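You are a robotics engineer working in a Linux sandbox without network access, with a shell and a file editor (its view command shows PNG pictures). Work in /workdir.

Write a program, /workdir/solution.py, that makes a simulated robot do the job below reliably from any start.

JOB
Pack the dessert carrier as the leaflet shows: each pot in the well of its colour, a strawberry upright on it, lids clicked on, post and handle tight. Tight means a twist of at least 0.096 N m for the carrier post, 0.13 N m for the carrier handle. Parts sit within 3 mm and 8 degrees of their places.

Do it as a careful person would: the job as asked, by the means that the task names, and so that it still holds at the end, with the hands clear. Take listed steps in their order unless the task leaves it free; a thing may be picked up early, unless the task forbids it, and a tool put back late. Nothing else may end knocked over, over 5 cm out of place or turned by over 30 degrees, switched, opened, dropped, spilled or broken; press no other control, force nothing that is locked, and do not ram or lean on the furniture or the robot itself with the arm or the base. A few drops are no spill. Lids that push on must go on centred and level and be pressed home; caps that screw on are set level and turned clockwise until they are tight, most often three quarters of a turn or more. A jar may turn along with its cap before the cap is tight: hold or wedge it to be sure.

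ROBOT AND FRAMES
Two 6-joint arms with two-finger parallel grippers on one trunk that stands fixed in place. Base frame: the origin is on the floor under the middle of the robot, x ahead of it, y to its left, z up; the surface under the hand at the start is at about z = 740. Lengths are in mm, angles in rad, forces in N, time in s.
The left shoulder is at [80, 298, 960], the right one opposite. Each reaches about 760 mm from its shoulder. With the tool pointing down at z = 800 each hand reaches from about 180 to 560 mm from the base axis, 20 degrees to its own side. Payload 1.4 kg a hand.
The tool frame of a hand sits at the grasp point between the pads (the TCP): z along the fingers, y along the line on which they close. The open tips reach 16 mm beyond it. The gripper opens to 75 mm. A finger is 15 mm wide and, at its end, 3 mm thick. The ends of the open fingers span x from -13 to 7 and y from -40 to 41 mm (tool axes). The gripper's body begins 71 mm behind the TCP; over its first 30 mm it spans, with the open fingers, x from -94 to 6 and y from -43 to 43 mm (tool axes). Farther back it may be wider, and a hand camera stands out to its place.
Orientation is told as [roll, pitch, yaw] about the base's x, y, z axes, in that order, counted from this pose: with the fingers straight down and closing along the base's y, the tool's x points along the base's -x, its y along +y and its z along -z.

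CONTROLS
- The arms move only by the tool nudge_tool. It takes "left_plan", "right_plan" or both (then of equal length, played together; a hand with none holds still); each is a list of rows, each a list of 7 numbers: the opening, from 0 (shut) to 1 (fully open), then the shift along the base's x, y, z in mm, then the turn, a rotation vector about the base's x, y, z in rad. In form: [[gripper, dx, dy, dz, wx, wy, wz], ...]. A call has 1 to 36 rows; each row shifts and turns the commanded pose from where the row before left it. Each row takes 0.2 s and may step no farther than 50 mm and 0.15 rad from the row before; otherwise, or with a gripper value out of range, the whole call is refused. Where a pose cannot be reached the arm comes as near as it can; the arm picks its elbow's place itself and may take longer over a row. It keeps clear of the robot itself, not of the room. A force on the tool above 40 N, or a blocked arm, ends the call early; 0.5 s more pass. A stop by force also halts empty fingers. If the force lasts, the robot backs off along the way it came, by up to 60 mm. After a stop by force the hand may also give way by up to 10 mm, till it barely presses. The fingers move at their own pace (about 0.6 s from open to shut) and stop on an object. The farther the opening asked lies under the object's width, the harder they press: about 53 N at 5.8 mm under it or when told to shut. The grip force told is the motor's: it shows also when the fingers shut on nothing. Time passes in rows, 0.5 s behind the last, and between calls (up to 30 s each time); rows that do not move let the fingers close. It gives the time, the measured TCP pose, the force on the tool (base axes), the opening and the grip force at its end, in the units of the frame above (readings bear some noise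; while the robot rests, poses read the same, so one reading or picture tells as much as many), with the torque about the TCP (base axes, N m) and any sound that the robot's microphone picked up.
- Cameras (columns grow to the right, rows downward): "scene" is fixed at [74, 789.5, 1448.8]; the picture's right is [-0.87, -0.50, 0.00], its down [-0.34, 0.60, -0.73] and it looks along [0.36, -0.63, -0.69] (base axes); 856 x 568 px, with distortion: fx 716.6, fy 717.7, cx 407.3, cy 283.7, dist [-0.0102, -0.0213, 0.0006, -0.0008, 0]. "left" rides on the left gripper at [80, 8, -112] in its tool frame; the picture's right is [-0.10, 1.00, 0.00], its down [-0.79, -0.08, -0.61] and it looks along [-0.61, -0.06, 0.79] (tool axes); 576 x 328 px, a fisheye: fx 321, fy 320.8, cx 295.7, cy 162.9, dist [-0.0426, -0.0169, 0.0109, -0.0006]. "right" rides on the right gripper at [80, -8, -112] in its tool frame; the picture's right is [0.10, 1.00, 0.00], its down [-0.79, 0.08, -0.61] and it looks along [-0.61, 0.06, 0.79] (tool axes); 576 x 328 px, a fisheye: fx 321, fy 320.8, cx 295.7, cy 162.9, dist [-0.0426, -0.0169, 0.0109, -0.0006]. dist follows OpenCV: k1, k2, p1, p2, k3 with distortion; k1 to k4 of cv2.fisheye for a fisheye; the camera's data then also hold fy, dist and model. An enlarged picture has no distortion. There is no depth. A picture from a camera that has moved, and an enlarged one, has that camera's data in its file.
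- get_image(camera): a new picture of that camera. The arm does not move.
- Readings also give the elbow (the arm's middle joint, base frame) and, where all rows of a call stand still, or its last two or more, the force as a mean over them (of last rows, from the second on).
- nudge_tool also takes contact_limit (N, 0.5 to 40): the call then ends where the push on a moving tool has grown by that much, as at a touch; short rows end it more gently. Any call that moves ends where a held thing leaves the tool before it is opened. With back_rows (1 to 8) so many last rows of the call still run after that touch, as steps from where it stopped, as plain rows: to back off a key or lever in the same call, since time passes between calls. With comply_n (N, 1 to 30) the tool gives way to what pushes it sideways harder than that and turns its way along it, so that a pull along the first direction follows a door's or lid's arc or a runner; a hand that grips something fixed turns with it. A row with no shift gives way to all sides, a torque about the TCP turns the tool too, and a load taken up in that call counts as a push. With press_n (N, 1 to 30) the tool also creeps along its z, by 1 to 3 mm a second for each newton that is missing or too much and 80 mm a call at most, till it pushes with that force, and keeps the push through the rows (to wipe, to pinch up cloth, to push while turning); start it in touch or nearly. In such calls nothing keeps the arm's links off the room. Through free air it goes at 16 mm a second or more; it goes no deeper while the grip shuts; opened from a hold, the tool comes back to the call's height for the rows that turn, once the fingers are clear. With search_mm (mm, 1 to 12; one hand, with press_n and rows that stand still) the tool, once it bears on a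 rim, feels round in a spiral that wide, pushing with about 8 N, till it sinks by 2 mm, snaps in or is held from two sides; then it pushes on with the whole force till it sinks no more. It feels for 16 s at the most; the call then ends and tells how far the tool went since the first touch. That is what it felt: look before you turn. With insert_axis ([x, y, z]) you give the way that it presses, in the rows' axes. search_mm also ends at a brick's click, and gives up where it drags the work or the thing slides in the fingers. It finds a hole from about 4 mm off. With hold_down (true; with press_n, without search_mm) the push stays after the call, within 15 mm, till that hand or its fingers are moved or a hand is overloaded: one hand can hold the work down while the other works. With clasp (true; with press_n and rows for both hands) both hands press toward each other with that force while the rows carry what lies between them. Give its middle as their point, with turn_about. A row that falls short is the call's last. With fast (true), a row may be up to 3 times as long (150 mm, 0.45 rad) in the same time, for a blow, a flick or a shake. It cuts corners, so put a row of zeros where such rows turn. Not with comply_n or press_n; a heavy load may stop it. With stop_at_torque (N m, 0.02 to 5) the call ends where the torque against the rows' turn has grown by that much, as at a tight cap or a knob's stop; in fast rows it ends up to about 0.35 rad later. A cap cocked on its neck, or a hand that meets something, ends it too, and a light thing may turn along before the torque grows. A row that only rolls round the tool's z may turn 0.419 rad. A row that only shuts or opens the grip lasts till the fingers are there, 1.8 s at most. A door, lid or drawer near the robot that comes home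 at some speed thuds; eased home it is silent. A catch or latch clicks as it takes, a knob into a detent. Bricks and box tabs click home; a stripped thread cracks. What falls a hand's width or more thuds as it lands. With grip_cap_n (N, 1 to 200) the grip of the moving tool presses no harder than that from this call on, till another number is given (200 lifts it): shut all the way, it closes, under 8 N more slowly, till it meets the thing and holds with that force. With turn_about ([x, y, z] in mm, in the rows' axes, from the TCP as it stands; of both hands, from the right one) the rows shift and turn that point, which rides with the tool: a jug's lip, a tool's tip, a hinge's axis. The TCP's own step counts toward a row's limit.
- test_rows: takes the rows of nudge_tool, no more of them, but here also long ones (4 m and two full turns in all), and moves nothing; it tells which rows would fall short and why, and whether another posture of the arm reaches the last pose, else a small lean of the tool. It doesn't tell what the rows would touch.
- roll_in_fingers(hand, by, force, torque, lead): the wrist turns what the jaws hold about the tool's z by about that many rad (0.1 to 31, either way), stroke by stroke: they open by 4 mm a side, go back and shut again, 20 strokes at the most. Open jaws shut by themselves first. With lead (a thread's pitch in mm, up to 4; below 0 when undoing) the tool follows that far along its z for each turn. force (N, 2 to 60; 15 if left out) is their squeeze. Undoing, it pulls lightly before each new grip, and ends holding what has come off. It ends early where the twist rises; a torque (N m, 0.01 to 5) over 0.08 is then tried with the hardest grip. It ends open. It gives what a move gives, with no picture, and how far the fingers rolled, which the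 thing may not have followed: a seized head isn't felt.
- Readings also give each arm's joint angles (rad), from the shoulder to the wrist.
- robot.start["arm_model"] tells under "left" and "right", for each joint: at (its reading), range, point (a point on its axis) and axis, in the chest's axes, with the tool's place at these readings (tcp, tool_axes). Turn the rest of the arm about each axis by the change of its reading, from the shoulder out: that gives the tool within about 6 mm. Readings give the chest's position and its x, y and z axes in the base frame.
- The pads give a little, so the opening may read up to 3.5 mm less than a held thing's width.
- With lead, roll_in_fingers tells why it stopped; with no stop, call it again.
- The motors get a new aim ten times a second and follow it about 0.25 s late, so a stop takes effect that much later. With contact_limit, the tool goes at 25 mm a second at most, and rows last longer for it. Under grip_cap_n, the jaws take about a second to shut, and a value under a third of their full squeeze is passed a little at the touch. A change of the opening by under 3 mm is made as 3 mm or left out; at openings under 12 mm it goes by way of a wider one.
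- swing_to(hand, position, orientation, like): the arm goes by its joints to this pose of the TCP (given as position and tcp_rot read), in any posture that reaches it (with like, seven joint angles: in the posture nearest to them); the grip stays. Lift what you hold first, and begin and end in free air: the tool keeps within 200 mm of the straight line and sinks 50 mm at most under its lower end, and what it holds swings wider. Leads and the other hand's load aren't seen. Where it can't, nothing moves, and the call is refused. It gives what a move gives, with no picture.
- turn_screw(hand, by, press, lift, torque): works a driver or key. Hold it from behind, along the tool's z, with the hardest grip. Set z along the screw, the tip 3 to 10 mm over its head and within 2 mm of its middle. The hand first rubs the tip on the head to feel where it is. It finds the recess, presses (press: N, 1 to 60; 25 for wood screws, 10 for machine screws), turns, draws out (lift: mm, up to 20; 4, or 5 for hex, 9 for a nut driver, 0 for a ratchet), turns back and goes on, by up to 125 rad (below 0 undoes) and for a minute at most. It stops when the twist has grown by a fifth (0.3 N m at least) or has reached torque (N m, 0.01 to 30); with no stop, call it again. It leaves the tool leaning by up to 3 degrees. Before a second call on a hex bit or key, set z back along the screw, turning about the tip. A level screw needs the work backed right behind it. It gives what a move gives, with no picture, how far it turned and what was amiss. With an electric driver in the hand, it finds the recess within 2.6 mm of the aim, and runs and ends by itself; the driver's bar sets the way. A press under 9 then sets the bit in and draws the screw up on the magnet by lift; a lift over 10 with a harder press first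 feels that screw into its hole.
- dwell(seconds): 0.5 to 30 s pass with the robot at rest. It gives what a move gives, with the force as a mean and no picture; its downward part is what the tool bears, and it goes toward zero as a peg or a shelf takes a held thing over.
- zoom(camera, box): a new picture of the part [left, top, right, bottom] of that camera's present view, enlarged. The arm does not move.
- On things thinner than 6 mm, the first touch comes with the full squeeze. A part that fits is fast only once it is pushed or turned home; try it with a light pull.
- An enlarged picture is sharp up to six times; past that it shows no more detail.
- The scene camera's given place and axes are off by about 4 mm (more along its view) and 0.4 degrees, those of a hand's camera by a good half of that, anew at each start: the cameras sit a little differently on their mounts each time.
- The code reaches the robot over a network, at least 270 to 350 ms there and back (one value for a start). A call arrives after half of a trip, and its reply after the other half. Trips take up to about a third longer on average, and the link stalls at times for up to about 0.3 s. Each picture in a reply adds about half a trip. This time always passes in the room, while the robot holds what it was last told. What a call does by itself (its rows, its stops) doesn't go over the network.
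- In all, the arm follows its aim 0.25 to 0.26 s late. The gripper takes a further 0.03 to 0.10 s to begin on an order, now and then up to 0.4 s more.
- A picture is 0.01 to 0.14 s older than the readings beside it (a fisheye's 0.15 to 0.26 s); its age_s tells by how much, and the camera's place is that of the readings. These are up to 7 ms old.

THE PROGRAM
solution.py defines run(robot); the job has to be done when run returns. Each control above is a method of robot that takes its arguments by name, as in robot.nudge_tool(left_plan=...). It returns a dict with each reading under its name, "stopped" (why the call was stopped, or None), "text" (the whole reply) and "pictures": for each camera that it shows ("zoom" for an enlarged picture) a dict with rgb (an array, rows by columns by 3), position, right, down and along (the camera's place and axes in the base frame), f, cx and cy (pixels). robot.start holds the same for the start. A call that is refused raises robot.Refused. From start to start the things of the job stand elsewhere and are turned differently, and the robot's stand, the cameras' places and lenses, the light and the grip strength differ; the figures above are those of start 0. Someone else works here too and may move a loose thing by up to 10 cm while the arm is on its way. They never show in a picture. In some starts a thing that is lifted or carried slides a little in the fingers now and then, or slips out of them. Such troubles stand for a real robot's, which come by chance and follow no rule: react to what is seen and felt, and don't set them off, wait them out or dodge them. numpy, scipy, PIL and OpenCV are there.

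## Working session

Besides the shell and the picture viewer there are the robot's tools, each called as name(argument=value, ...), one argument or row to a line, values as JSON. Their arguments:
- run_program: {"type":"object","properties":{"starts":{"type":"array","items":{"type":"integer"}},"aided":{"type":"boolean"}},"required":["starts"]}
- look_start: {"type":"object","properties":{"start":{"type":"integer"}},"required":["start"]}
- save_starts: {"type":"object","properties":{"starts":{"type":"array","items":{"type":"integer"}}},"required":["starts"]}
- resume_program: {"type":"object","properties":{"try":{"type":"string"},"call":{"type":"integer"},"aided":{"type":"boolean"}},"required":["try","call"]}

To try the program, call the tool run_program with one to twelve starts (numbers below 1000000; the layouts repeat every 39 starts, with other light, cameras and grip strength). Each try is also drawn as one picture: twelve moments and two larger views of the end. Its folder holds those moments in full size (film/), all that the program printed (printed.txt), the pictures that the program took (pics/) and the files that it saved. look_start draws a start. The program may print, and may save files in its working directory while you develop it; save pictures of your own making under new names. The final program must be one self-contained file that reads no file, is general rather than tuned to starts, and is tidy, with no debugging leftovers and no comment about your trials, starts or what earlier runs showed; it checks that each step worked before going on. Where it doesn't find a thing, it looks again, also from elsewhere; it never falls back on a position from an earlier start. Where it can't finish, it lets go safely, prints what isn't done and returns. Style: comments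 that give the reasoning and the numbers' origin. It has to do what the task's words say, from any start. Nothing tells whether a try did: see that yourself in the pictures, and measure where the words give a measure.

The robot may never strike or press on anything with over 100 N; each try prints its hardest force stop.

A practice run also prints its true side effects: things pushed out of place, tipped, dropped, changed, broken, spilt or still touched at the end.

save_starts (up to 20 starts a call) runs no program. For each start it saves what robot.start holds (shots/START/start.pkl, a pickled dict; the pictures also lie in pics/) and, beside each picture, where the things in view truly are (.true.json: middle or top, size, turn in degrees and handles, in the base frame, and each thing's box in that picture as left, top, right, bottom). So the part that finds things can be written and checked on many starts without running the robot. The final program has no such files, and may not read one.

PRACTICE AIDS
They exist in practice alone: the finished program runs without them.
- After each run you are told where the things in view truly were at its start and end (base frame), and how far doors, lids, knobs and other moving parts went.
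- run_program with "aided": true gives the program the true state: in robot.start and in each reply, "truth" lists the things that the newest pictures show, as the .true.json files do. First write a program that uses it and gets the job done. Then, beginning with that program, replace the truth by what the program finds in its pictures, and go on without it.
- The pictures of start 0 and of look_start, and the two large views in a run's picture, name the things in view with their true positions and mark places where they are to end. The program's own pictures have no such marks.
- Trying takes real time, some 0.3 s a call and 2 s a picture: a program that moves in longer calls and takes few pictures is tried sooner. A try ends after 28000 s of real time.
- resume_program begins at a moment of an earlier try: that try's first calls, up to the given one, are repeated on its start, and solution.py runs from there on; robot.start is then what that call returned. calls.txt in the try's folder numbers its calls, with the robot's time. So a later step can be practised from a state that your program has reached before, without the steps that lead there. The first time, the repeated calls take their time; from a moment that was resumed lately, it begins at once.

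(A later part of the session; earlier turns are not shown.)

```bash
cd /workdir; sed -n 1,330p src/f_hands.py
```

```text
# ------------------------------------------------------------------ handling

LEANS = np.array([-0.33, -0.18, 0.0, 0.13, 0.26, 0.4, 0.55, 0.7, 0.8, 0.89, 0.96, 1.08])
LEAN_COSTS = 8 * (LEANS - 0.26) ** 2  # a slight lean gives the best view and the most room behind the fingers
YAWS = np.linspace(0, 2 * np.pi, 36, endpoint=False)


class Grip(NamedTuple):
    """How a kind of thing is held, in mm and N."""
    low: float      # the finger tips' height over its underside
    depth: float    # the tool's z at which its axis crosses the pads
    width: float
    opening: float  # of the fingers on their way to it
    force: float
    yaws: tuple = tuple(YAWS)
    aside: float = 0.0  # from its axis to the pads, away from the camera


GRIPS = {BASE: Grip(18.5, 10, 8, 30, 200), POST: Grip(70, 3, 18, 44, 40), PACK: Grip(51, 4, 54, 75, 30),
         **dict.fromkeys(POTS.values(), Grip(32, 4, 54, 75, 20)), BERRY: Grip(4, 10, 27, 39, 1),
         LID: Grip(14, 8, 49.6, 70, 1), DISC: Grip(6, 9, 32, 56, 40),
         HANDLE: Grip(27, 7, 20, 42, 40, (0, np.pi)), LAID_HANDLE: Grip(3, 8, 18.5, 38, 40, (0, np.pi), 26)}
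# A lying handle can also be moved, though not passed on, by its bar's other end or by its stem:
# (aside, yaw, and the least and greatest lean at which the fingers clear the rest of it).
SPARE_HOLDS = [(-29, 0, 0.4, 2), (-29, np.pi, 0.4, 2), (-25, np.pi / 2, 0.5, 2), (28, -np.pi / 2, -1, 0.85)]
# Under the lowest cap the fingers shut slowly enough not to dent fruit, and stop at anything from 0.5 to 5.5 N.
# Under 2 N a thing swivels between them, and over 4.6 N a lid is too oval for its pot.
SQUEEZES = {BERRY: (1.9, np.inf), LID: (1.9, 4.6)}
# Where to try next when a part does not go into its hole: each try covers about 1.3 mm round itself.
PECKS = [np.zeros(3)] + [radius * heading((k + radius / 4) * np.pi / 3) for radius in (2.0, 3.8) for k in range(6)]
HAND_LENGTH = WRIST + TCP_FROM_WRIST[2]
LOOK_BACK = 70.0  # from this far back along the fingers the camera sees all of a thing and what is round it
# Lookouts (azimuth, reach, lean, turn) that cover an arm's half of the table, and others for a second look.
# The first shows the slab's corner, and the last what lies close to the slab.
LOOKOUTS = [(0.0, 190, 0, 1.3), (0.75, 200), (0.4, 330, 0.22), (-0.15, 340, 0.22), (-0.05, 190), (-0.75, 250), (-0.3, 210, 0, -1.1)]
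OTHER_LOOKOUTS = [(0.3, 200, 0, -1.5), (1.2, 260), (0.9, 380, 0.2, -1.0), (0.1, 400, 0.2, 1.0),
                  (-0.2, 400, 0.2, -1.0), (-0.7, 400, 0.25), (-0.9, 330, 0.1, 1.2)]
BLOCKED = 100.0  # a cost that rules a pose out
TOUCH = 2.0  # N; enough to overcome the joints' uneven friction, and far under the 7 N that dents fruit


def grasp(grip, yaw, lean):
    """The tool's pose in the frame of an upright thing."""
    axes = hand_axes(yaw, lean)
    tips = finger(0, 1)[0] @ axes.T
    return pose(-axes @ [2.0, 0, grip.depth] * [1, 1, 0] + UP * (grip.low - tips[:, 2].min()) + grip.aside * heading(yaw), axes)


def grasps(grip, yaws):
    return np.array([[grasp(grip, yaw, lean) for yaw in yaws] for lean in LEANS])


def holds(kind):
    """The ways to take a thing from the table, by lean and yaw, and a cost that rules some of them out."""
    shapes = grasps(GRIPS[kind], GRIPS[kind].yaws)
    barred = np.zeros(shapes.shape[:2])
    for aside, yaw, least, most in SPARE_HOLDS * (kind is LAID_HANDLE):
        shapes = np.hstack([shapes, grasps(GRIPS[kind]._replace(aside=aside), [yaw])])
        barred = np.c_[barred, BLOCKED * ((LEANS < least) | (LEANS > most))]
    return shapes, barred


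@functools.cache
def tilted(kind, degrees):
    """The kind of a thing whose top has tipped toward +x; its frame is level, and under the place to grip it."""
    fall = FALLS[kind]
    lying = pose(axes=rot([0, np.radians(degrees), 0])) @ pose(-UP * fall.middle)
    points = np.vstack([body.points for body in placed(kind.bodies if kind is BERRY else kind.solids, lying)])
    middle, symmetric = -points[:, 2].min(), degrees == 180
    lying = shifted(lying, UP * middle)
    fallen = Kind(kind.name, 1, norm(points[:, :2]).max(), np.ptp(points[:, 2]), placed(fall.bodies, lying), [],
                  placed(kind.solids, lying), None if symmetric else 2 * np.pi, stacked=kind is POST)
    fallen.upright, fallen.lying, PROOF[fallen] = kind, lying, (0, 0.4, 14)
    GRIPS[fallen] = Grip(max(middle - 8.5, 2.5), 8, fall.width, min(fall.width + 16 + 5 * (fall.width > 50), OPEN), GRIPS[kind].force,
                         tuple(YAWS) if symmetric else (0, np.pi))
    return fallen


def righted(kind, hold):
    """How nearly upright a fallen thing can be put down, turned about the jaws' line: a cost, its kind then and its hold."""
    fall, points = FALLS[kind.upright], hand_points(GRIPS[kind].width + 9)
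    if not kind.period:
        hold = hold @ upright(0, 0, 0, yaw_of(inv(hold)))
    for cost, degrees in [(tilt / 10, tilt) for tilt in range(0, fall.rights + 1, 5)] + [(20, fall.tilts[0])]:
        goal = tilted(kind.upright, degrees)
        tool = goal.lying @ inv(kind.lying) @ inv(hold)
        if apply(tool, points)[:, 2].min() > 1.3 and -0.85 < np.arctan2(-tool[2, 0], -tool[2, 2]) < 1.1:
            return cost, goal, inv(tool)
    return 25, kind, hold


def righting_costs(kind):
    return np.array([[righted(kind, inv(shape))[0] for shape in row] for row in holds(kind)[0]])


def backed(tool, distance):
    return tool @ pose((0, 0, -distance))


def raised(tools, height):
    return pose(UP * height) @ tools


def load_points(kind, hold):
    return apply(hold, np.vstack([body.points[::4] for body in kind.solids]))


class Hands(World):
    """Planning, and moving things from place to place."""

    def rate(self, arm, tools, opening, columns, way):
        """The cost of working at each of some poses; way(tools) lists the poses on the way there."""
        path = np.stack([tools, *way(tools)], -3)
        q = arm.solve(path)
        room = arm.room(q).min(-1)
        cost, fine = np.full(room.shape, BLOCKED), room > 0
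        if fine.any():
            clear = self.clearance(arm, q[fine], hand_points(opening), columns).min(-1)
            cost[fine] = (np.where(clear > 2.5, (np.maximum(16 - clear, 0) / 7) ** 2, BLOCKED)
                          + (np.maximum(0.3 - room[fine], 0) / 0.25) ** 2 + 0.15 * q[fine][:, 0, ROLL] ** 2
                          + (np.maximum(0.9 - q[fine][:, 0, ELBOW], 0) / 0.1) ** 2)  # a stretched arm is hard to steer
        return cost

    def hovering(self, arm, tools):
        """Where to look from before a grasp: further back, leaning no more than 0.55, the camera in front of the slab."""
        excess = np.maximum(np.arcsin(-tools[..., 2, 0]) - 0.55, 0)
        hover = backed(tools, LOOK_BACK + HAND_LENGTH)
        hover[..., :3, :3] = hover[..., :3, :3] @ turns(1, excess)
        hover = backed(hover, -HAND_LENGTH)
        hover[..., 2, 3] += HAND_LENGTH * excess
        hover[..., 0, 3] += np.maximum(SLAB_FRONT + 11 - (hover @ arm.mount)[..., 0, 3], 0)
        return hover

    def rate_pick(self, arm, thing, tools, more=(), gone=()):
        """The cost of picking a thing up at each of some poses, with more columns in the way and some things gone."""
        hover, columns = self.hovering(arm, tools), self.columns([thing, *self.stacked(thing.frame), *gone]) + list(more)
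        costs = self.rate(arm, tools, GRIPS[thing.kind].opening, columns,
                          lambda t: [backed(t, 24), backed(t, 50), hover, raised(t, 35)])
        cameras = hover @ arm.mount
        _, down, along = np.einsum("...ji,...j->i...", cameras[..., :3, :3], thing.middle() - cameras[..., :3, 3])
        return costs + 0.02 * abs(hover - backed(tools, LOOK_BACK))[..., 0, 3] + BLOCKED * (down / along < -0.42)

    def rate_put(self, arm, kind, target, tools, entry):
        return self.rate(arm, tools, GRIPS[kind].width + 9, self.columns(self.stacked(target)),
                         lambda t: [backed(t, 25), backed(t, 50), raised(t, entry / 2), raised(t, entry + 14)])

    @staticmethod
    def bulk(arm):
        """Points on the hand and on what it holds."""
        points = hand_points(max(arm.opening, arm.width))
        return np.vstack([points, load_points(arm.held.kind, arm.held.hold)]) if arm.held else points

    def roomy(self, arm, tool, clear):
        q = arm.solve(tool)
        return arm.room(q) > 0 and self.clearance(arm, q, self.bulk(arm), self.columns([arm.held])) > clear

    def travel(self, arm, goal, speed=46.0):
        """Go to a pose, rising on the way as far as it takes to stay clear of everything."""
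        start, points, columns, best = arm.tool(), self.bulk(arm), self.columns([arm.held]), None
        # On a long way it keeps above all the loose parts, whether the map has them or not.
        drop = -min((points @ end[2, :3]).min() for end in (start, goal))
        least = (TABLE + PACK.height + 20 + drop) * (norm(gap(goal, start)[:2]) > 60)
        for height in np.unique(np.maximum((0, 830, 865, 900, 940, 980, 1020), least)):
            up, over = arm.above(start, height), arm.above(goal, height)
            legs = [arm.line(start, up), arm.sweep(arm.solve(up), arm.solve(over)), arm.line(over, goal)]
            clear = self.clearance(arm, np.vstack(legs), points, columns)
            gone = np.r_[0, np.cumsum(norm(np.diff(arm.tool(np.vstack(legs))[:, :3, 3], axis=0)))]
            # Close quarters at either end can't be helped; away from the ends the hand needs 26 mm.
            short = (np.minimum(26, np.minimum(clear[0] + 0.12 * gone, clear[-1] + 0.12 * (gone[-1] - gone))) - clear).max()
            if best is None or short < best[0] - 1:
                best = short, legs
            if short < 3:
                break
        say("travel", arm.name, height, round(best[0], 1), goal[:3, 3])  # DEV
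        arm.parked = False
        if not arm.glide(*best[1], speed=speed):
            raise Trouble(f"the {arm.name} arm did not get to its goal")

    def lookout(self, arm, azimuth, reach, lean=0.0, turn=0.0):
        """A pose high over the table; azimuth and turn count outward from straight ahead."""
        return pose(arm.root * [1, 1, 0] + reach * heading(-arm.side * azimuth) + 1020 * UP,
                    hand_axes(-arm.side * (azimuth + turn), lean))

    def park(self, *arms):
        for arm in arms:
            if not arm.parked:
                self.travel(arm, self.lookout(arm, 0.5, 220))
                arm.parked = True

    def use(self, arm):
        self.park(*(other for other in self.arms if other is not arm))

    # -- finding things

    def scan(self, arm, places):
        self.use(arm)
        views = []
        for place in places:
            self.travel(arm, self.lookout(arm, *place))
            views.append(arm.look())
        return views

    def survey(self):
        """Look the table over, calibrate cameras and arms on the base, and map the things."""
        for arm in self.arms:
            arm.opening = OPEN
        views = []
        for arm in self.arms:
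            views += self.scan(arm, LOOKOUTS)
            arm.calibrate_mount(views[-len(LOOKOUTS):][2:5])
        self.calibrate_on(views)
        for arm in self.arms:
            if not self.base:
                views += self.scan(arm, OTHER_LOOKOUTS)
                self.calibrate_on(views[-len(OTHER_LOOKOUTS):])
        if not self.base:
            raise Trouble("the carrier base is not to be seen")
        for arm in self.arms:
            self.use(arm)
            for turn, height, lean in ((-1.1, 1050, 0.3), (0, 1020, 0.25), (1.1, 1050, 0.3), (0, 1080, 0.0)):
                goal = self.eyeing(arm, self.base.frame[:3, 3], turn, height, lean)
                if goal is not None:
                    self.travel(arm, goal)
                    views.append(arm.look())
                    self.calibrate_on(views[-1:])
        for view in views[0], views[len(LOOKOUTS)]:
            self.sight_slab(view)
        self.base.frame = calibrate(self.arms, self.base.frame)
        for view in views:
            view.frame = view.arm.tool(view.q) @ view.arm.mount
            self.note_bare(view)
        for view in views:
            keep("survey", view)  # DEV
            self.observe(view)
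        self.map_scenery()
        say("world", [(t.kind.name[:4], *map(int, t.frame[:3, 3]), t.trust) for t in self.sighted], self.base.frame[:2, 3])  # DEV

    @staticmethod
    def sight_slab(view):
        """The base alone leaves the map up to 2 cm adrift; the slab's corners, whose places are known, anchor it."""
        view.frame = view.arm.tool(view.q) @ view.arm.mount
        corner = pose((SLAB_FRONT, -view.arm.side * SLAB_END, 830))
        fit = Fit(lambda x: [(view, inv(view.frame) @ nudged(corner, x) @ inv(corner), [SLAB], [])],
                  [20, 20, 10, 0.02, 0.02, 0.03], (24, 12, 6, 3, 2))
        say("slab", round(fit.support, 2), fit.count, fit.x * DEG)  # DEV
        if fit.count > 50:
            note_sighting(view, nudged(corner, fit.x), fit.cover, corner)

    def eyeing(self, arm, point, turn, height, lean):
        """A pose with the camera at a height and a point in clear view; None if there is none within reach."""
        azimuth = np.arctan2(*(point - arm.root)[1::-1])
        for more in np.arange(0, 0.8, 0.1):
            axes = hand_axes(azimuth + turn * (1 - more), lean + more)
            ray = axes @ [-0.35, 0, 1]  # passes between the picture's edge and the finger tips
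            tool = pose(point + ray * (height - point[2]) / ray[2] - axes @ arm.mount[:3, 3], axes)
            if self.roomy(arm, tool, 25) and tool[2, 3] > 880:
                return tool
        return None

    def calibrate_on(self, views):
        """Find the base in some views, by its colours or where it is thought to be, and refit the arms to it."""
        for view in views:
            guesses = [frame for _, frame in BASE.spot(view, 0.4)] + ([self.base.frame] if self.base else [])
            fits = [locate(view, BASE, guess, (20, 20, 0.15, 0.15), (12, 8, 5, 3, 2)) for guess in guesses]
            fit = max((fit for fit in fits if fit.support > 0.5 and fit.count > 100), key=lambda fit: fit.score, default=None)
            say("cal", view.arm.name, fit and (round(fit.support, 2), fit.count, fit.x * DEG))  # DEV
            if fit:
                self.base = self.base or Thing(BASE, upright(*fit.frame[:2, 3], yaw=yaw_of(fit.frame)), 0)
                frame = aligned(fit.frame, self.base.frame, BASE.period)
                note_sighting(view, frame, fit.cover)
                self.note_wells(view, frame)
        if self.base:
            self.base.frame = calibrate(self.arms, self.base.frame)

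    def look_for(self, kinds, number):
        """Until so many things of some kinds are known, look round, then for fallen ones, and then from elsewhere."""
        def missing():
            return len(self.loose(*kinds)) < number

        for places in (LOOKOUTS, OTHER_LOOKOUTS):
            views = []
            for arm, place in itertools.product(sorted(self.arms, key=lambda one: one.parked), places):
                if missing():
                    views += self.scan(arm, [place])
                    self.observe(views[-1])
            if missing() and kinds[0] in FALLS:
                for point in self.strays(kinds[0], views):
                    if missing():
                        self.recover(Thing(kinds[0], pose(point - UP * kinds[0].height / 2), 0))

    def search(self, *kinds):
        """The things of some kinds on the table; there has to be one."""
        self.look_for(kinds, 1)
        if not self.loose(*kinds):
            raise Trouble(f"no {kinds[0].name} is to be seen")
        return self.loose(*kinds)

    def take_stock(self):
        """Look for all that the map lacks, since it may be in the way."""
        for kind in KINDS:
            self.look_for([kind], self.wanted(kind))

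    def inspect(self, thing):
        """Look at a thing from three sides, and map it however it lies; False if it is not about."""
        kind, point = thing.kind.upright, thing.middle()
        self.empty_hands()
        self.sighted = [one for one in self.sighted
                        if one.kind.upright is not kind or norm((one.middle() - point)[:2]) > FALLS[kind].patch + 12]
        goals = {}
        for arm in sorted(self.arms, key=lambda one: norm((point - one.root)[:2])):
            arm.opening = OPEN
            goals[arm] = [goal for turn in (-1.2, 0, 1.2) if (goal := self.eyeing(arm, point, turn, 1010, 0.3)) is not None]
        arm, views = max(goals, key=lambda one: min(len(goals[one]), 2)), []
        self.use(arm)
        for goal in goals[arm]:
            self.travel(arm, goal)
            views.append(arm.look())
            keep("inspect " + kind.name, views[-1], point)  # DEV
        for place in [one for one in self.strays(kind, views) if norm((one - point)[:2]) < 115][:2] if len(views) > 1 else []:
            found = self.fit_any_way(kind, views, place)
            if found:
                thing.kind, thing.frame, thing.doubt, thing.trust, thing.inspected = *found, 3, 2.5, True
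                self.sighted.append(thing)
                return True
        return False

    def fit_base(self, view, unsure=None):
        """Fit the base, with all that is surely packed on it, to a view."""
        parts, to_camera, guess = [], inv(view.frame), self.base.frame
        for thing in [self.base] + [thing for thing in self.packed if thing is not unsure and thing.kind is not BERRY]:
```

```bash
cd /workdir; sed -n 330,660p src/f_hands.py
```

```text
        for thing in [self.base] + [thing for thing in self.packed if thing is not unsure and thing.kind is not BERRY]:
            # Whatever stands on the base and overlaps it in the picture is in front of it.
            point = thing.middle() if thing is not self.base else 2 * guess[:3, 3] - view.frame[:3, 3]
            screens = self.screens(view, point, 1.5 * thing.kind.radius, [thing, self.base])
            parts.append((inv(guess) @ thing.frame, thing.kind.bodies, placed(screens, inv(thing.frame)) + thing.kind.own_screens))
        fit = Fit(lambda x: [(view, to_camera @ nudged(guess, x) @ seat, *rest) for seat, *rest in parts],
                  [4, 4, 3, 0.008, 0.008, 0.03])
        fit.frame, fit.good = nudged(guess, fit.x), fit.support > 0.4 and fit.count >= 30
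        say("base", round(fit.support, 2), fit.count, fit.x * DEG, np.sqrt(np.diag(fit.cover)) * DEG)  # DEV
        keep("base", view, fit.frame, [(t.kind.name, t.seat) for t in self.packed], view.arm.held and (view.arm.held.kind.name, view.arm.held.hold), fit.seen)  # DEV
        return fit

    def sight_base(self, view, unsure=None):
        """The base's pose as this very view has it, so that the arm's errors cancel in what is aimed at it."""
        fit = self.fit_base(view, unsure)
        if not fit.good:
            raise Trouble("the carrier base is not where it was")
        self.base.latest = fit.frame
        self.move_base(upright(*fit.frame[:2, 3], yaw=yaw_of(fit.frame)))
        self.note_wells(view, fit.frame)
        return fit.frame

    def resurvey(self):
        """Look the table over anew; the base too may have been moved."""
        views = [view for arm in self.arms for view in self.scan(arm, LOOKOUTS)]
        before, fits = self.base.frame, []
        for view in views:
            for frame in [before] + [frame for _, frame in BASE.spot(view, 0.3)[:1]]:
                self.move_base(aligned(frame, before, BASE.period))
                fits.append(self.fit_base(view))
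        best = max(fits, key=lambda fit: fit.good * fit.count * fit.support)
        self.move_base(upright(*best.frame[:2, 3], yaw=yaw_of(best.frame)) if best.good else before)
        for view in views:
            self.observe(view)
        self.take_stock()

    @staticmethod
    def sight_held(view):
        """Measure how the thing sits in the hand: the pads centre it, but it may slide down or tip between them.

        Gives how far, in mm, its underside has moved from where it was thought to be.
        """
        thing, to_camera, fits = view.arm.held, inv(view.arm.mount), []
        down = -view.arm.tool(view.q)[2, :3] * [1, 0, 1]
        for slide, tip, bodies in itertools.product((0, 4, 8, 13), (0, -0.14, 0.14), thing.kind.looks):
            guess = nudged(pose(), np.r_[slide * down, 0, tip, 0]) @ thing.hold
            fit = Fit(lambda x: [(view, to_camera @ nudged(pose(), x) @ guess, bodies, thing.kind.own_screens)],
                      [2, 0.6, 2, 0.01, 0.04, 0.01])
            fit.frame, fit.score = nudged(pose(), fit.x) @ guess, fit.score - 5 * bool(slide or tip)
            fits.append(fit)
        fit, before = best_fit(fits), thing.hold
        say("held", thing.kind.name, round(fit.support, 2), fit.count, gap(fit.frame, before) * DEG, fits.index(fit) // len(thing.kind.looks))  # DEV
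        keep("held " + thing.kind.name, view, fit.frame, fit.seen, before)  # DEV
        if fit.support > 0.4:
            thing.hold = fit.frame
        return norm(gap(thing.hold, before)[:3])

    # -- taking and putting

    def take(self, arm, thing, shape):
        """Take hold of a thing at the tool pose `shape` in its frame; False if it is not where it was thought."""
        self.use(arm)
        arm.opening, planned = GRIPS[thing.kind].opening, thing.frame
        self.travel(arm, self.hovering(arm, planned @ shape))
        view = arm.look()
        keep("hover " + thing.kind.name, view, thing.frame)  # DEV
        if thing in self.sighted:
            self.observe(view)
            if thing.view is not view:
                fit = self.sight(view, thing, (6, 1.5, 0.005, 0.1))
                say("unspotted", round(fit.support, 2), fit.count)  # DEV
                if not proven(thing.kind, fit):
                    self.forget(thing)
                    return False
                thing.latest = fit.frame
            thing.frame = thing.latest
        else:
            self.sight_base(view, thing)
        say("hover", thing.kind.name, gap(thing.frame, planned) * DEG)  # DEV
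        way = arm.solve(np.array([backed(thing.frame @ shape, back) for back in (0, 24, 50)]))
        if (norm(gap(thing.frame, planned)[:2]) > 12 or norm(gap(thing.frame, planned)[3:]) > 0.25
                or self.clearance(arm, way, self.bulk(arm), self.columns([thing, *self.stacked(thing.frame)])).min() < 0):
            return False
        if not self.reach_for(arm, thing, shape, (3, 0.6 if thing in self.packed and thing.kind is BERRY else 2, 0.005, 0.03)):
            self.move(arm, self.hovering(arm, thing.frame @ shape), 20)
            return False
        if thing in self.sighted:
            self.note_lifted(thing)
            self.forget(thing)
        thing.inspected = False
        return True

    def reach_for(self, arm, thing, shape, spread, screens=()):
        """Close in on a thing, look again from just in front of it, and shut the fingers."""
        self.move(arm, backed(thing.frame @ shape, 24), 20)
        view, grip = arm.look(), GRIPS[thing.kind]
        fit = self.sight(view, thing, spread, screens)
        keep("near " + thing.kind.name, view, fit.frame, fit.seen)  # DEV
        say("near", round(fit.support, 2), fit.count, fit.x * DEG)  # DEV
        eye, rim = view.frame[:3, 3], apply(thing.frame, lathe([(thing.kind.radius, 0)]))
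        hidden = eye[0] < SLAB_FRONT and SLAB.covers(eye, rim).any()
        if fit.support > 0.35 and not hidden:
            thing.frame = fit.frame
        elif not hidden and (eye - thing.middle())[2] > 0.35 * norm(eye - thing.middle()):  # a grazing view proves nothing
            return False
        if grip.opening - grip.width < 18:
            arm.settle(backed(thing.frame @ shape, 18), within=1.5, tilt=0.03, height=4)
        self.move(arm, thing.frame @ shape, 12)
        miss = arm.settle(thing.frame @ shape, within=1.5, tilt=0.03, height=1.2)
        say("miss", miss * DEG) if norm(miss[:3]) > 3 else 0  # DEV
        if norm(miss[:3]) > 0.2 * thing.kind.height:
            return False
        if arm.q[ELBOW] > 0.8:  # a stretched arm would spring back
            arm.rest()
        self.pinch(arm, thing.kind)
        thing.hold = inv(arm.tool()) @ thing.frame
        off = apply(thing.hold, UP * (grip.low + 5))[1]
        say("grip", thing.kind.name, arm.width, arm.squeeze, round(off, 1), miss * DEG)  # DEV
        if not -7 < arm.width - grip.width < 4:
            arm.grip(grip.opening)
            return False
        thing.hold[1, 3] -= off  # the pads have centred it
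        arm.held = thing
        return True

    @staticmethod
    def pinch(arm, kind):
        """Shut the fingers on a thing; where they stop depends on where they set out, so a poor squeeze is tried anew."""
        grip, (least, most) = GRIPS[kind], SQUEEZES.get(kind.upright, (0, np.inf))
        arm.grip(0, grip.force)
        for wider in (9.0, 9.9, 10.8, 9.45):
            say("pinch", arm.width, arm.squeeze) if kind.upright in SQUEEZES else 0  # DEV
            if least <= arm.squeeze <= most or arm.width < grip.width - 7:
                break
            arm.grip(grip.width + wider)
            arm.grip(0, grip.force)

    def move(self, arm, goal, speed):
        if not arm.glide(arm.line(arm.tool(), goal), speed=speed):
            raise Trouble(f"the {arm.name} arm did not get to its goal")

    def lift(self, arm, height=35):
        self.move(arm, raised(arm.tool(), height), 12)
        self.check_hold(arm)

    @staticmethod
    def still_holds(arm):
        if arm.squeeze < 0.6:  # under the lowest cap the fingers don't close any further by themselves
            arm.grip(0, 3)
        return arm.width > GRIPS[arm.held.kind].width - 7

    def check_hold(self, arm):
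        if not self.still_holds(arm):
            raise Trouble(f"the {arm.held.kind.name} slipped out")

    @staticmethod
    def put_poses(thing, target, yaws=YAWS):
        return np.array([target @ upright(0, 0, 0, yaw) @ inv(thing.hold) for yaw in yaws])

    @staticmethod
    def height_over(arm, target):
        return (arm.tool() @ arm.held.hold)[2, 3] - target[2, 3]

    def lower(self, arm, target, entry=0.0, within=2.0):
        """Set the held thing down at a pose; `entry` mm above it, it has to find a hole to within so many mm."""
        thing, place = arm.held, target[:3, 3]
        for tried, offset in enumerate(PECKS):
            if not tried or self.sight_held(arm.look()) > 2:
                self.move(arm, raised(target @ inv(thing.hold), entry + 6), 14)
            point = thing.hold[:3, 3]
            arm.aim(point, place + offset + UP * entry, within)
            if not arm.dip(point, place[2] + max(entry - 6, -0.5), TOUCH):
                raise Trouble(f"the {thing.kind.name} met something on its way down")
            say("dip", offset[:2], gap(arm.tool() @ arm.held.hold, target) * DEG, arm.force)  # DEV
            # Hanging on the rim it reads up to 2.5 mm lower than it is, as the fingers and the links give.
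            if not entry or self.height_over(arm, target) < entry - 3.8:
                break
            arm.dip(point, place[2] + entry + 6)
        else:
            raise Trouble(f"the {thing.kind.name} does not go into its place")
        if entry > 6:
            heights = np.linspace(self.height_over(arm, target), -0.5, int(entry / 6) + 3)[1:]
            path = np.array([arm.sunk(point, place + UP * height) for height in heights])
            if not arm.follow(path, False, arm.push(path[-1], TOUCH, point)):
                raise Trouble(f"the {thing.kind.name} met something on its way down")
            say("lower", gap(arm.tool() @ arm.held.hold, target) * DEG, arm.force)  # DEV
        self.check_hold(arm)

    def let_go(self, arm, back=50):
        thing, arm.held = arm.held, None
        thing.frame = arm.tool() @ thing.hold
        arm.rest()
        arm.grip(min(arm.width + (8 if thing.kind.upright is BERRY else 12), OPEN))
        self.move(arm, backed(arm.tool(), back), 16)
        return thing

    def free_places(self, radius, avoid=()):
        """Grid points where the table is bare and nothing stands within a radius."""
        free = cv2.distanceTransform(self.table_top().astype(np.uint8), cv2.DIST_L2, 5) * GRID_STEP > radius + 6
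        for one in self.columns() + list(avoid):
            free &= beside(GRID, one) > radius + 24
        return GRID[free]

    def free_place(self, arm, towards, avoid):
        """The best pose on the table for the held thing: easy for this arm to put it in, and for another to take it from."""
        thing = arm.held
        places = self.free_places(thing.kind.radius, avoid)
        own, other = (norm(places - one.root[:2]) for one in (arm, towards))
        costs = (abs(other - 380) + 2 * np.maximum(own - 480, 0) + 0.2 * norm(places - arm.tool()[:2, 3])) / 100
        shapes, best = grasps(GRIPS[thing.kind], GRIPS[thing.kind].yaws[::1 + 2 * (not thing.kind.period)]), (BLOCKED, None)
        uses = LEAN_COSTS[:, None] / 4
        if thing.kind.lying[2, 2] < 0.5 and thing.kind.period:  # it is yet to be stood up
            uses = uses + righting_costs(thing.kind)
        for tried in range(60):
            if not len(places) or best[0] < costs.min() + 1.5 + 0.2 * tried:
                break
            target = upright(*places[costs.argmin()])
            rates = self.rate_put(arm, thing.kind, target, self.put_poses(thing, target), 10)
            for k in np.argsort(rates)[:9 if thing.kind.period else 1]:
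                frame = target @ upright(0, 0, 0, YAWS[k])
                if costs.min() + rates[k] < best[0]:
                    again = (self.rate_pick(towards, thing, frame @ shapes, avoid) + uses).min()
                    best = min(best, (costs.min() + rates[k] + again, frame), key=lambda one: one[0])
            far = norm(places - target[:2, 3]) > 35
            places, costs = places[far], costs[far]
        say("place", thing.kind.name, round(best[0], 1), tried, best[1] is not None and best[1][:2, 3])  # DEV
        if best[1] is None:
            raise Trouble(f"there is no room to put the {thing.kind.name} down")
        return best[1]

    def put_down(self, arm, towards=None, avoid=()):
        """Set the held thing on a free part of the table, within easy reach of an arm."""
        self.use(arm)
        thing, frame = arm.held, self.free_place(arm, towards or arm, avoid)
        self.travel(arm, raised(frame @ inv(thing.hold), 22))
        self.check_hold(arm)
        self.sight_held(arm.look())
        self.lower(arm, frame)
        self.let_go(arm)
        thing.frame, thing.trust, thing.doubt = upright(*thing.frame[:2, 3], yaw=yaw_of(thing.frame)), 2.5, 3
        self.sighted.append(thing)

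    def empty_hands(self, but=None):
        """Put down what the hands hold, except a thing of one kind; gives the arm that holds that."""
        for arm in self.arms:
            if arm.held and arm.held.kind is not but:
                self.put_down(arm)
        return next((arm for arm in self.arms if arm.held), None)

    def choose(self, costs, shapes, thing):
        """The arm and the grasp that cost least; costs go by arm, lean and yaw."""
        k, lean, yaw = np.unravel_index(costs.argmin(), costs.shape)
        say("plan", thing.kind.name, thing.frame[:3, 3], round(costs.min(), 1), k, LEANS[lean], yaw)  # DEV
        if costs.min() >= BLOCKED:
            raise OutOfReach(f"the {thing.kind.name} is out of reach")
        return self.arms[k], shapes[lean, yaw]

    def fetch(self, kind, uses=0.0, chosen=None):
        """Pick up a thing of a kind, or the chosen one; uses[arm, lean, yaw] is the cost of the work that it is wanted for.

        What can't be picked up in a way that does for the work is first put down in a better place.
        """
        self.empty_hands()
        shapes, barred = holds(kind)
        direct = uses + np.array([LEAN_COSTS[:, None] + barred for _ in self.arms])
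        staged = direct.min() + 4 + LEAN_COSTS[:, None] / 8 + barred
        for _ in range(12):
            things = [one for one in self.sighted + self.packed if one is chosen] if chosen else self.search(kind)
            if not things:
                break
            picks = np.array([[self.rate_pick(arm, one, one.frame @ self.over_rim(one, shapes)) for arm in self.arms] for one in things])
            best = (picks + np.minimum(direct, staged)).min((1, 2, 3)).argmin()
            thing, pick = things[best], picks[best]
            if kind is BERRY and not (chosen or thing.inspected):  # from any one side, a tipped berry may pass for upright
                self.recover(thing)
            elif (pick + barred).min() >= BLOCKED and not chosen:
                self.make_room(thing)
            else:
                at_once = (pick + direct).min() <= (pick + staged).min()
                arm, shape = self.choose(pick + (direct if at_once else staged), self.over_rim(thing, shapes), thing)
                if self.take(arm, thing, shape):
                    self.packed = [one for one in self.packed if one is not thing]
                    self.lift(arm)
                    if at_once:
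                        return arm
                    self.put_down(arm, self.arms[direct.min((1, 2)).argmin()])
                elif kind in FALLS and thing not in self.sighted + self.packed:
                    self.recover(thing)
        raise Trouble(f"the {kind.name} could not be picked up")

    def over_rim(self, thing, shapes):
        """The grasps for a thing; round a berry on a pot, the open fingers have to stay above the rim."""
        return raised(shapes, 5.5 * bool(thing.kind.upright is BERRY and self.stacked(thing.frame)))

    def recover(self, thing):
        """See how a thing lies, and if it has fallen, stand it up: in stages, where the hand can't turn it so far at once."""
        kind = thing.kind.upright
        for _ in range(6):
            if not self.inspect(thing) or thing.kind is kind:
                return
            shapes = self.over_rim(thing, holds(thing.kind)[0])
            picks = np.array([self.rate_pick(arm, thing, thing.frame @ shapes) for arm in self.arms])
            if picks.min() >= BLOCKED:
                self.make_room(thing)
                continue
            arm, shape = self.choose(picks + LEAN_COSTS[:, None] / 4 + righting_costs(thing.kind), shapes, thing)
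            if self.take(arm, thing, shape):
                self.lift(arm, 50)
                self.sight_held(arm.look())
                cost, thing.kind, thing.hold = righted(thing.kind, thing.hold)
                say("righted", cost, thing.kind.lying[:3, 2])  # DEV
                self.put_down(arm)
                if cost < 20:
                    thing.kind = kind
                    return
        raise Trouble(f"the fallen {kind.name} could not be stood up")

    def light_things(self):
        return self.loose(PACK, *POTS.values(), BERRY, LID)

    def make_room(self, thing):
        """Set the nearest neighbour of a thing aside; if there is none, the sighting itself is likely false."""
        apart = {one: norm((one.frame - thing.frame)[:2, 3]) for one in self.light_things() if one.kind is not thing.kind}
        other = min(apart, key=apart.get, default=None)
        if other is None or apart[other] > 150:
            self.forget(thing)
        else:
            self.put_down(self.fetch(other.kind, chosen=other), avoid=[column(Body(lathe([(130, 0)], thing.frame[:3, 3])))])
```

```bash
cd /workdir; cat src/e_world.py
```

```text
# --------------------------------------------------------------- calibration

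def calibrate(arms, base):
    """Fit both arms' error models to all the sightings of the base and of known places; gives the base's pose."""
    size = len(ERROR_SPREAD)
    data = [[np.array(column) for column in zip(*arm.sightings)] for arm in arms]

    def residuals(x):
        out = [x[:-3]]
        for k, arm in enumerate(arms):
            if arm.sightings:
                q, in_camera, whiten, known = data[k]
                place = np.where(np.isnan(known), upright(*x[-3:-1], yaw=x[-1]), known)
                seen = arm.tool(q, x[k * size:(k + 1) * size] * ERROR_SPREAD) @ arm.mount @ in_camera
                miss = np.c_[(seen - place)[:, :3, 3], rotvec(seen[:, :3, :3] @ place[:, :3, :3].transpose(0, 2, 1))]
                out.append(np.einsum("nij,nj->ni", whiten, miss).ravel())
        return np.concatenate(out)

    first = np.r_[np.ravel([arm.errors / ERROR_SPREAD for arm in arms]), base[:2, 3], yaw_of(base)]
    x = least_squares(residuals, first, loss="soft_l1", f_scale=2.0, x_scale="jac", max_nfev=15).x
    for k, arm in enumerate(arms):
        arm.errors = x[k * size:(k + 1) * size] * ERROR_SPREAD
    return upright(*x[-3:-1], yaw=x[-1])


def note_sighting(view, frame, cover, known=np.full((4, 4), np.nan)):
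    """Keep a sighting of the base, or of a known place; joint play adds about 0.8 mm and 3 mrad to the fit's doubt."""
    whiten = np.linalg.inv(np.linalg.cholesky(cover + np.diag([0.8, 0.8, 0.6, 0.003, 0.003, 0.003]) ** 2))
    view.arm.sightings.append((view.q, inv(view.frame) @ frame, whiten, known))


# ----------------------------------------------------------------- obstacles

# The slab on which the arms stand overhangs the table; its size is measured in pictures.
SLAB_FRONT, SLAB_END = 160.0, 430.0
SLAB = Body(rounded_box((120, SLAB_END, 30), 0.5, (SLAB_FRONT - 120, 0, 830)), GLOOM, ("table", "floor", "brown", "pink"), 400)


def column(body):
    """An upright prism, with a rounded rectangle for its ground plan, that holds the body."""
    flat = body.points[:, :2].astype(np.float32)
    centre, size, degrees = cv2.minAreaRect(flat)
    spare = size[0] * size[1] - cv2.contourArea(cv2.convexHull(flat))
    corner = min(np.sqrt(max(spare, 0) / (4 - np.pi)), min(size) / 2)
    return np.array(centre), rot(np.radians(degrees) * UP)[:2, :2], np.array(size) / 2 - corner, corner, body.points[:, 2].max()


def beside(points, column):
    """How far points (x, y) lie outside a column's ground plan."""
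    centre, axes, half, corner, _ = column
    local = abs((points - centre) @ axes) - half
    return norm(np.maximum(local, 0)) + np.minimum(local.max(-1), 0) - corner


def box_points(low, high, step):
    grid = np.stack(np.meshgrid(*(np.linspace(a, b, int((b - a) / step) + 2) for a, b in zip(low, high))), -1).reshape(-1, 3)
    return grid[((grid == low) | (grid == high)).any(1)]


def hand_points(opening):
    """Points on the fingers, the gripper's body and motor, and the camera with its bracket, as pictures show them."""
    fingers = np.array([a + share * (b - a) for side in (1, -1) for a, b in itertools.pairwise(finger(opening, side))
                        for share in np.linspace(0, 1, int((a[0, 2] - b[0, 2]) / 9) + 1, endpoint=False)])
    root = box_points((-95, opening / 2, -66), (-76, opening / 2 + 26, -50), 30)
    camera = apply(pose((88, 0, -122), rot([0, np.pi / 4, 0])), box_points((-12, -13, -12), (12, 13, 12), 20))
    return np.vstack([fingers.reshape(-1, 3), (fingers[:, :2] + fingers[:, 2:]).reshape(-1, 3) / 2, root, root * [1, -1, 1],
                      box_points((-94, -43, -101), (7, 43, -66), 18), box_points((-74, -30, -200), (-14, 30, -125), 40),
                      box_points((8, -13, -128), (72, 13, -117), 27), camera])


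WRIST_MOTOR = box_points((-146, -33, -203), (-84, 33, -133), 34)  # juts out, and does not roll with the tool


# ----------------------------------------------------------------- the world

DEV_FITS = []  # DEV
FARTHEST = 730.0  # from an arm's foot: nothing that lies further off can be a part of the job


class Thing:
    """A thing on the table, as far as the pictures bear it out, or in a hand, or packed."""

    def __init__(self, kind, frame, doubt):
        self.kind, self.frame, self.doubt, self.trust = kind, frame, doubt, 0.0
        self.view, self.latest = None, frame  # the last view of it, and its pose by that view alone
        self.hold = None  # its pose in the tool's frame, while it is held
        self.seat = None  # its pose in the base's frame, once it is packed
        self.turned = 0.0  # how far it has been screwed on
        self.inspected = False  # whether it has been seen from three sides since it last moved

    def solids(self):
        return placed(self.kind.solids, self.frame)

    def middle(self):
        return apply(self.frame, UP * self.kind.height / 2)


class World:
    """Where everything is."""

    def __init__(self, robot):
        self.robot, self.arms = robot, [Arm(robot, name) for name in ("left", "right")]
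        self.base, self.kinds = None, list(KINDS)
        self.sighted, self.packed = [], []
        self.bare, self.green = np.zeros((2, *GRID.shape[:2]), np.float32)  # where table and board have been seen
        self.votes = np.zeros((len(WELLS), len(FLAVOURS)))  # for each well's colour
        self.scenery = np.full(GRID.shape[:2], np.inf)  # how far off the leaflet and the like are

    def wanted(self, kind):
        """How many things of a kind should be lying on the table."""
        taken = self.packed + self.fallen() + [arm.held for arm in self.arms if arm.held]
        taken += [thing for thing in self.sighted if thing.kind is HANDLE and kind is LAID_HANDLE]
        return kind.number - sum(thing.kind.name == kind.name for thing in taken)

    def fallen(self):
        return [thing for thing in self.sighted if thing.kind is not thing.kind.upright]

    def loose(self, *kinds):
        """The best attested things on the table."""
        return [thing for kind in kinds or self.kinds for thing in
                sorted((one for one in self.sighted if one.kind is kind), key=lambda one: -one.trust)[:max(self.wanted(kind), 0)]]

    def solids(self, without=()):
        things = self.loose() + self.fallen() + self.packed + ([self.base] if self.base else [])
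        return [body for thing in things if thing not in without for body in thing.solids()]

    def stacked(self, frame):
        """What is packed in the same well as a place: it lies between the fingers, and is no obstacle."""
        return [thing for thing in self.packed if norm(thing.seat[:2, 3]) > 20 > norm((thing.frame - frame)[:2, 3])]

    def columns(self, without=()):
        feet = [Body(lathe([(50, -100), (50, 40)], arm.root)) for arm in self.arms]
        return [column(body) for body in self.solids(without) + self.board() + placed([SLAB], pose((3, 0, 0))) + feet]

    def clearance(self, arm, q, points, columns, enough=30.0):
        """For each posture of an arm: how near its wrist and some points of its tool come to anything."""
        parts = ((arm.tool(q), points), (arm.tool(q * (np.arange(6) != ROLL)), WRIST_MOTOR))
        points = np.concatenate([one @ np.swapaxes(at[..., :3, :3], -1, -2) + at[..., None, :3, 3] for at, one in parts], -2)
        x, y, z = np.moveaxis(points, -1, 0)
        cell = np.moveaxis(((points[..., :2] - GRID[0, 0]) / GRID_STEP).astype(int).clip(0, np.array(GRID.shape[:2]) - 1), -1, 0)
        least = np.minimum(3 * (z - TABLE), enough)  # flat tops are known better than the places of things
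        least = np.minimum(least, np.maximum(self.scenery[tuple(cell)], z - TABLE - 300))
        for one in columns:
            reach = abs(one[1]) @ one[2] + one[3] + enough
            near = (z < one[4] + enough) & (abs(x - one[0][0]) < reach[0]) & (abs(y - one[0][1]) < reach[1])
            if near.any():
                side, over = beside(points[near, :2], one), (z[near] - one[4]) * (3 if one[4] < TABLE + 10 else 1)
                least[near] = np.minimum(least[near], np.where(np.minimum(side, over) > 0, np.hypot(side, over), np.maximum(side, over)))
        return least.min(-1)

    def screens(self, view, point, reach, without=()):
        """The solids that may hide something within reach of a point."""
        eye, found = view.frame[:3, 3], []
        held = view.arm.held
        solids = self.solids(without) + ([] if held in (None, *without) else placed(held.kind.solids, view.arm.tool(view.q) @ held.hold))
        for body in solids:
            middle = body.points.mean(0)
            share = (middle - eye) @ (point - eye) / norm(point - eye) ** 2
            if 0 < share < 1 and norm(eye + share * (point - eye) - middle) < reach + norm(body.points - middle).max():
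                found.append(body)
        return found + [SLAB] * bool(eye[0] < SLAB_FRONT)

    def sight(self, view, thing, spread, screens=(), **options):
        """Fit a thing to a view, from where it is thought to be."""
        screens = [*screens, *self.screens(view, thing.middle(), thing.kind.radius, [thing, self.base])]
        return locate(view, thing.kind, thing.frame, spread, screens=screens, **options)

    def forget(self, thing):
        self.sighted = [one for one in self.sighted if one is not thing]

    def move_base(self, frame):
        self.base.frame = frame
        for thing in self.packed:
            thing.frame = frame @ thing.seat

    def note_wells(self, view, base):
        """Count the colours on the wells' rings while they are empty; older views fade, as the base may turn."""
        if not any(thing.kind in POTS.values() for thing in self.packed):
            uv = view.project(apply(base, [lathe([(31.5, 12)], well) for well in WELLS]))
            self.votes = 0.7 * self.votes + np.transpose([(view.share((name,), uv) * view.visible(uv)).sum(1) for name in FLAVOURS])

    def well(self, colour):
        """The well of a colour, by the order of the four that the pictures bear out best."""
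        order = max(itertools.permutations(range(len(WELLS))), key=lambda order: self.votes[order, range(len(WELLS))].sum())
        return WELLS[order[FLAVOURS.index(colour)]]

    def note_bare(self, view):
        self.bare = np.maximum(self.bare, ground(view, ("table",), 0)[0])
        self.green = np.maximum(self.green, ground(view, ("green",), BOARD_TOP)[0])

    def note_lifted(self, thing):
        """Where a thing stood on the table itself, the table is bare."""
        if thing.frame[2, 3] < TABLE + 3:
            self.bare[beside(GRID, column(thing.solids()[0])) < 9] = 1

    def board(self):
        """The green board that the post comes on, and its two pegs; nothing if it has not been seen."""
        cells = GRID[largest_patch(cv2.erode(self.green, np.ones((3, 3))) > 0.5)]
        if len(cells) < 250:
            return []
        centre, axes, half = column(Body(np.c_[cells, cells[:, 0]]))[:3]
        along = axes[:, half.argmax()]
        frame = upright(*centre, yaw=np.arctan2(along[1], along[0]))
        return placed([Body(rounded_box((100, 35, 4), 1, (0, 0, 4)))]
                      + [Body(lathe([(5, 8), (5, 22)], (x, 0, 0))) for x in (-PEG_OFFSET, PEG_OFFSET)], frame)

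    def table_top(self):
        """The bare table on the grid, without stray patches of its colour."""
        _, labels, stats, _ = cv2.connectedComponentsWithStats((self.bare > 0.5).astype(np.uint8))
        return (labels > 0) & (stats[labels, cv2.CC_STAT_AREA] > 0.1 * (labels > 0).sum())

    def map_scenery(self):
        """Great patches at the back where no table shows are the leaflet and the like: note how far away they are."""
        top = self.table_top()
        unknown = ~top & np.maximum.accumulate(top)
        for one in self.columns():
            unknown &= beside(GRID, one) > 25
        great = cv2.morphologyEx(unknown.astype(np.uint8), cv2.MORPH_OPEN, ring(0, 60)(around(60)).astype(np.uint8))
        self.scenery = cv2.distanceTransform(1 - great, cv2.DIST_L2, 5) * GRID_STEP

    def observe(self, view):
        """Bring the map of loose things up to date with a view."""
        self.note_bare(view)
        eye, plate = view.frame[:3, 3], column(self.base.solids()[0])
        table = GRID[self.table_top()].astype(np.float32)
        for kind in filter(self.wanted, self.kinds):
            for score, frame in kind.spot(view, PROOF[kind][0]):
                if (not within(table, frame[None, :2, 3])[0] or (kind in POTS.values() and beside(frame[:2, 3], plate) < 10)
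                        or min(norm(frame[:2, 3] - arm.root[:2]) for arm in self.arms) > FARTHEST
                        or any(norm((one.frame - frame)[:2, 3]) < one.kind.radius + 10 for one in self.fallen())):
                    continue
                known = [one for one in self.sighted if one.kind is kind and norm(one.frame[:2, 3] - frame[:2, 3]) < 26 + 0.3 * kind.radius]
                frame = self.supported(view, kind, frame)
                screens = self.screens(view, apply(frame, UP * kind.height / 2), kind.radius, known)
                fit = locate(view, kind, frame, (6, 1.5, 0.005, 0.1), (6, 4, 2.5), screens)
                if kind is POST and not proven(kind, fit):  # on its peg it may lean by 9 degrees; the marks find its tip
                    away, tip = heading(np.arctan2(*(frame[:3, 3] - eye)[1::-1])), pose(UP * kind.height)
                    fit = best_fit(locate(view, kind, nudged(frame @ tip, np.r_[0, 0, 0, lean * away]) @ inv(tip),
                                          (6, 1.5, 0.02, 0), (6, 4, 2.5), screens) for lean in (-0.13, 0.13))
                if proven(kind, fit):
                    ray = fit.frame[:3, 3] - eye
                    doubt = 0.01 * norm(ray) ** 2 / abs(ray[2]) * np.sqrt(sum(body.count for body in kind.bodies) / fit.count)
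                    self.merge(known[0] if known else None, Thing(kind, fit.frame, doubt), view)
            for thing in [one for one in self.sighted if one.kind is kind and one.view is not view]:
                self.miss(thing, view)

    def miss(self, thing, view):
        """Trust a thing less that should have been spotted in a view; forget it only if its very colour is gone."""
        eye, middle = view.frame[:3, 3], thing.middle()
        rim = middle + lathe([(thing.kind.radius + 10, 0)])[::9]
        if (norm(middle - eye) < min(480, 2 * (eye - middle)[2]) and view.visible(view.project(rim)).all()
                and not any(body.covers(eye, rim).any() for body in self.screens(view, middle, thing.kind.radius, [thing]))
                and not proven(thing.kind, self.sight(view, thing, (4, 1, 0.005, 0.05)))):
            height, region, names, _ = thing.kind.marks[0]
            area = around(thing.kind.radius + 10).reshape(-1, 2)
            marked = apply(thing.frame @ inv(thing.kind.rests), np.insert(area[region(area)], 2, height, axis=1))
            thing.trust -= 1.5 if view.share(names, view.project(marked)).mean() < 0.35 else 0.4 * thing.trust
            if thing.trust <= 0:
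                self.forget(thing)

    def merge(self, known, seen, view):
        if known is None:
            known = seen
            self.sighted.append(seen)
        else:
            seen.frame = aligned(seen.frame, known.frame, seen.kind.period)
            step = gap(seen.frame, known.frame)
            # The nearer picture counts for much more, since its errors are not independent of the others'.
            share = known.doubt ** 4 / (known.doubt ** 4 + seen.doubt ** 4)
            known.frame, known.doubt = nudged(known.frame, share * step), min(known.doubt, seen.doubt)
        known.trust, known.view, known.latest = min(known.trust + 1, 2.5), view, seen.frame

    def supported(self, view, kind, frame):
        """A spotted thing's pose, drawn up the line of sight if it turns out to rest on the slate or the board."""
        ray = view.frame[:3, 3] - frame[:3, 3]
        if kind is BERRY:
            higher = shifted(frame, ray * MAT_TOP / ray[2])
            uv = view.project(higher[:3, 3] + lathe([(18, 0)]))
            dark, table = (view.share(names, uv).mean() for names in (GLOOM, ("table",)))
            return higher if dark > table else frame
        if kind is LAID_HANDLE:
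            higher = shifted(frame, ray * BOARD_TOP / ray[2])
            weight = apply(higher, (0, -7, 0))[:2]
            return higher if any(beside(weight, column(body)) < 3 for body in self.board()) else frame
        return frame

    # -- fallen things

    def strays(self, kind, views):
        """The points where some views agree on a patch of a kind's colour that nothing on the map accounts for, best first."""
        fall = FALLS[kind]
        alike = [one for one in self.loose() + self.packed if one.kind in FALLS and FALLS[one.kind].colour == fall.colour]
        for view in views:
            view.classes["stray"] = view.classes[fall.colour].copy()
            for body in (body for one in alike + [self.base] * (fall.colour == "white") for body in one.solids()):
                outline = view.project(body.outline(view.frame[:3, 3])[0])
                if view.visible(outline).any():
                    cv2.fillPoly(view.classes["stray"], [np.rint(outline).astype(np.int32)], 0)
                    cv2.polylines(view.classes["stray"], [np.rint(outline).astype(np.int32)], True, 0, 7)
        inner, outer = (ring(*radii)(around(fall.patch + 20)).astype(np.float32)
                        for radii in ((0, fall.patch), (fall.patch + 8, fall.patch + 20)))
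        columns, heights, scores = self.columns(), np.arange(8, 100, 9), []
        support = np.max([(beside(GRID, one) < fall.width / 2) * (one[4] - TABLE) for one in columns if one[4] < 830], 0)
        for height in heights:
            share, seen = np.sum([ground(view, ("stray",), height) for view in views], 0)
            score = average(share / np.maximum(seen, 1.5), inner / inner.sum() - outer / outer.sum())
            scores.append(score * (height < support + fall.width / 2 + 12))
        on_table = within(GRID[self.table_top()].astype(np.float32), GRID.reshape(-1, 2), 10).reshape(GRID.shape[:2])
        near = np.min([norm(GRID - arm.root[:2]) for arm in self.arms], 0) < FARTHEST
        scores, found = np.array(scores) * (on_table & near & (self.scenery > 0)), []
        while len(found) < 4 and scores.max() > 0.04:
            level, *cell = np.unravel_index(scores.argmax(), scores.shape)
            found.append(np.r_[GRID[tuple(cell)], TABLE + heights[level]])
            say("stray", kind.name, round(scores.max(), 2), found[-1])  # DEV
            scores[:, norm(GRID - GRID[tuple(cell)]) < fall.patch + 30] = 0
        return found

    def fit_any_way(self, kind, views, point):
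        """The kind and frame of a thing that some views show round a point, however it lies; None if they show none."""
        fall, fits = FALLS[kind], []
        screens = [self.screens(view, point, fall.patch, [self.base, *self.stacked(pose(point))]) for view in views]
        for tilt in fall.tilts:
            for yaw in RING[::3 if kind is POST else 6 if tilt % 180 else len(RING)]:
                centre = pose(point, rot(yaw * UP) @ rot([0, np.radians(tilt), 0]))

                def own(x, shift=0.0):
                    return shifted(nudged(centre, x[:6]), shift) @ pose(-UP * fall.middle)

                hiding = [placed(bodies, inv(own(np.zeros(6)))) + fall.bodies * (kind is POST) for bodies in screens]
                # Each view may be a millimetre or two adrift of the others.
                fit = Fit(lambda x: [(view, inv(view.frame) @ own(x, x[6 + 3 * k:9 + 3 * k]), fall.bodies, hiding[k])
                                     for k, view in enumerate(views)], [8] * 3 + [0.25] * 3 + [1.2] * 3 * len(views), (16, 8, 4, 2))
                fit.frame = own(fit.x)
                if kind in POTS.values() and self.upside_down(views, fit.frame):
                    fit.frame = fit.frame @ pose(UP * (2 + FLUFF_TOP), DOWN_AXES)
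                fit.found = self.resting(kind, fit.frame)
                fits += [fit] * bool(fit.found)
        fit = max(fits, key=lambda one: one.score, default=None)
        say("anyway", kind.name, point, fit and (round(fit.support, 2), fit.count, fit.frame[:3, 2], fit.found[1][:3, 3], round(fit.score), round(max([f.score for f in fits if (f.found[0] is kind) != (fit.found[0] is kind)], default=-99))))  # DEV
        DEV_FITS[:] = fits  # DEV
        return fit.found if fit and fit.support > 0.45 and fit.count > 30 else None

    @staticmethod
    def upside_down(views, frame):
        """Whether a pot's biscuit base, the end that differs more from its middle, is at the top of a frame."""
        outward, colours = lathe([(1, 0)]) @ frame[:3, :3].T, []
        for view in views:
            eye = view.frame[:3, 3] - frame[:3, 3]
            uv = view.project(apply(frame, lathe([(24.9, z) for z in (6, 27, 47)]))).reshape(3, -1, 2)
            facing = (outward @ eye > 0.35 * norm(eye)) & view.visible(uv).all(0)
            colours.append(log_colour(view.colours(uv[:, facing]), view.table))
        low, middle, high = np.median(np.concatenate(colours, -1), -1).T * [1, 1, 0.3]
        return norm(high - middle) > norm(low - middle)

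    def resting(self, kind, frame):
        """For a thing whose own frame has any tilt: the fitting kind and its level frame; None if nothing bears it up there."""
        axis, middle = frame[:3, 2] * (np.sign(frame[2, 2]) if kind is PACK else 1), apply(frame, UP * FALLS[kind].middle)
        degrees = round(np.degrees(np.arccos(axis[2].clip(-1, 1))))
        degrees = 0 if degrees < (30 if kind is BERRY else 7) else 180 if degrees > 168 else degrees
        fallen = tilted(kind, degrees)
        height = middle[2] - apply(fallen.lying, UP * FALLS[kind].middle)[2] - TABLE
        tops = [one[4] - TABLE for one in self.columns() if one[4] < 830 and beside(middle[:2], one) < fallen.radius]
        if not -6 < height < max([MAT_TOP] + tops) + 5:
            return None
        level = upright(*middle[:2], TABLE + height * (height > 3.5), np.arctan2(axis[1], axis[0]))
        return fallen if degrees else kind, level
```

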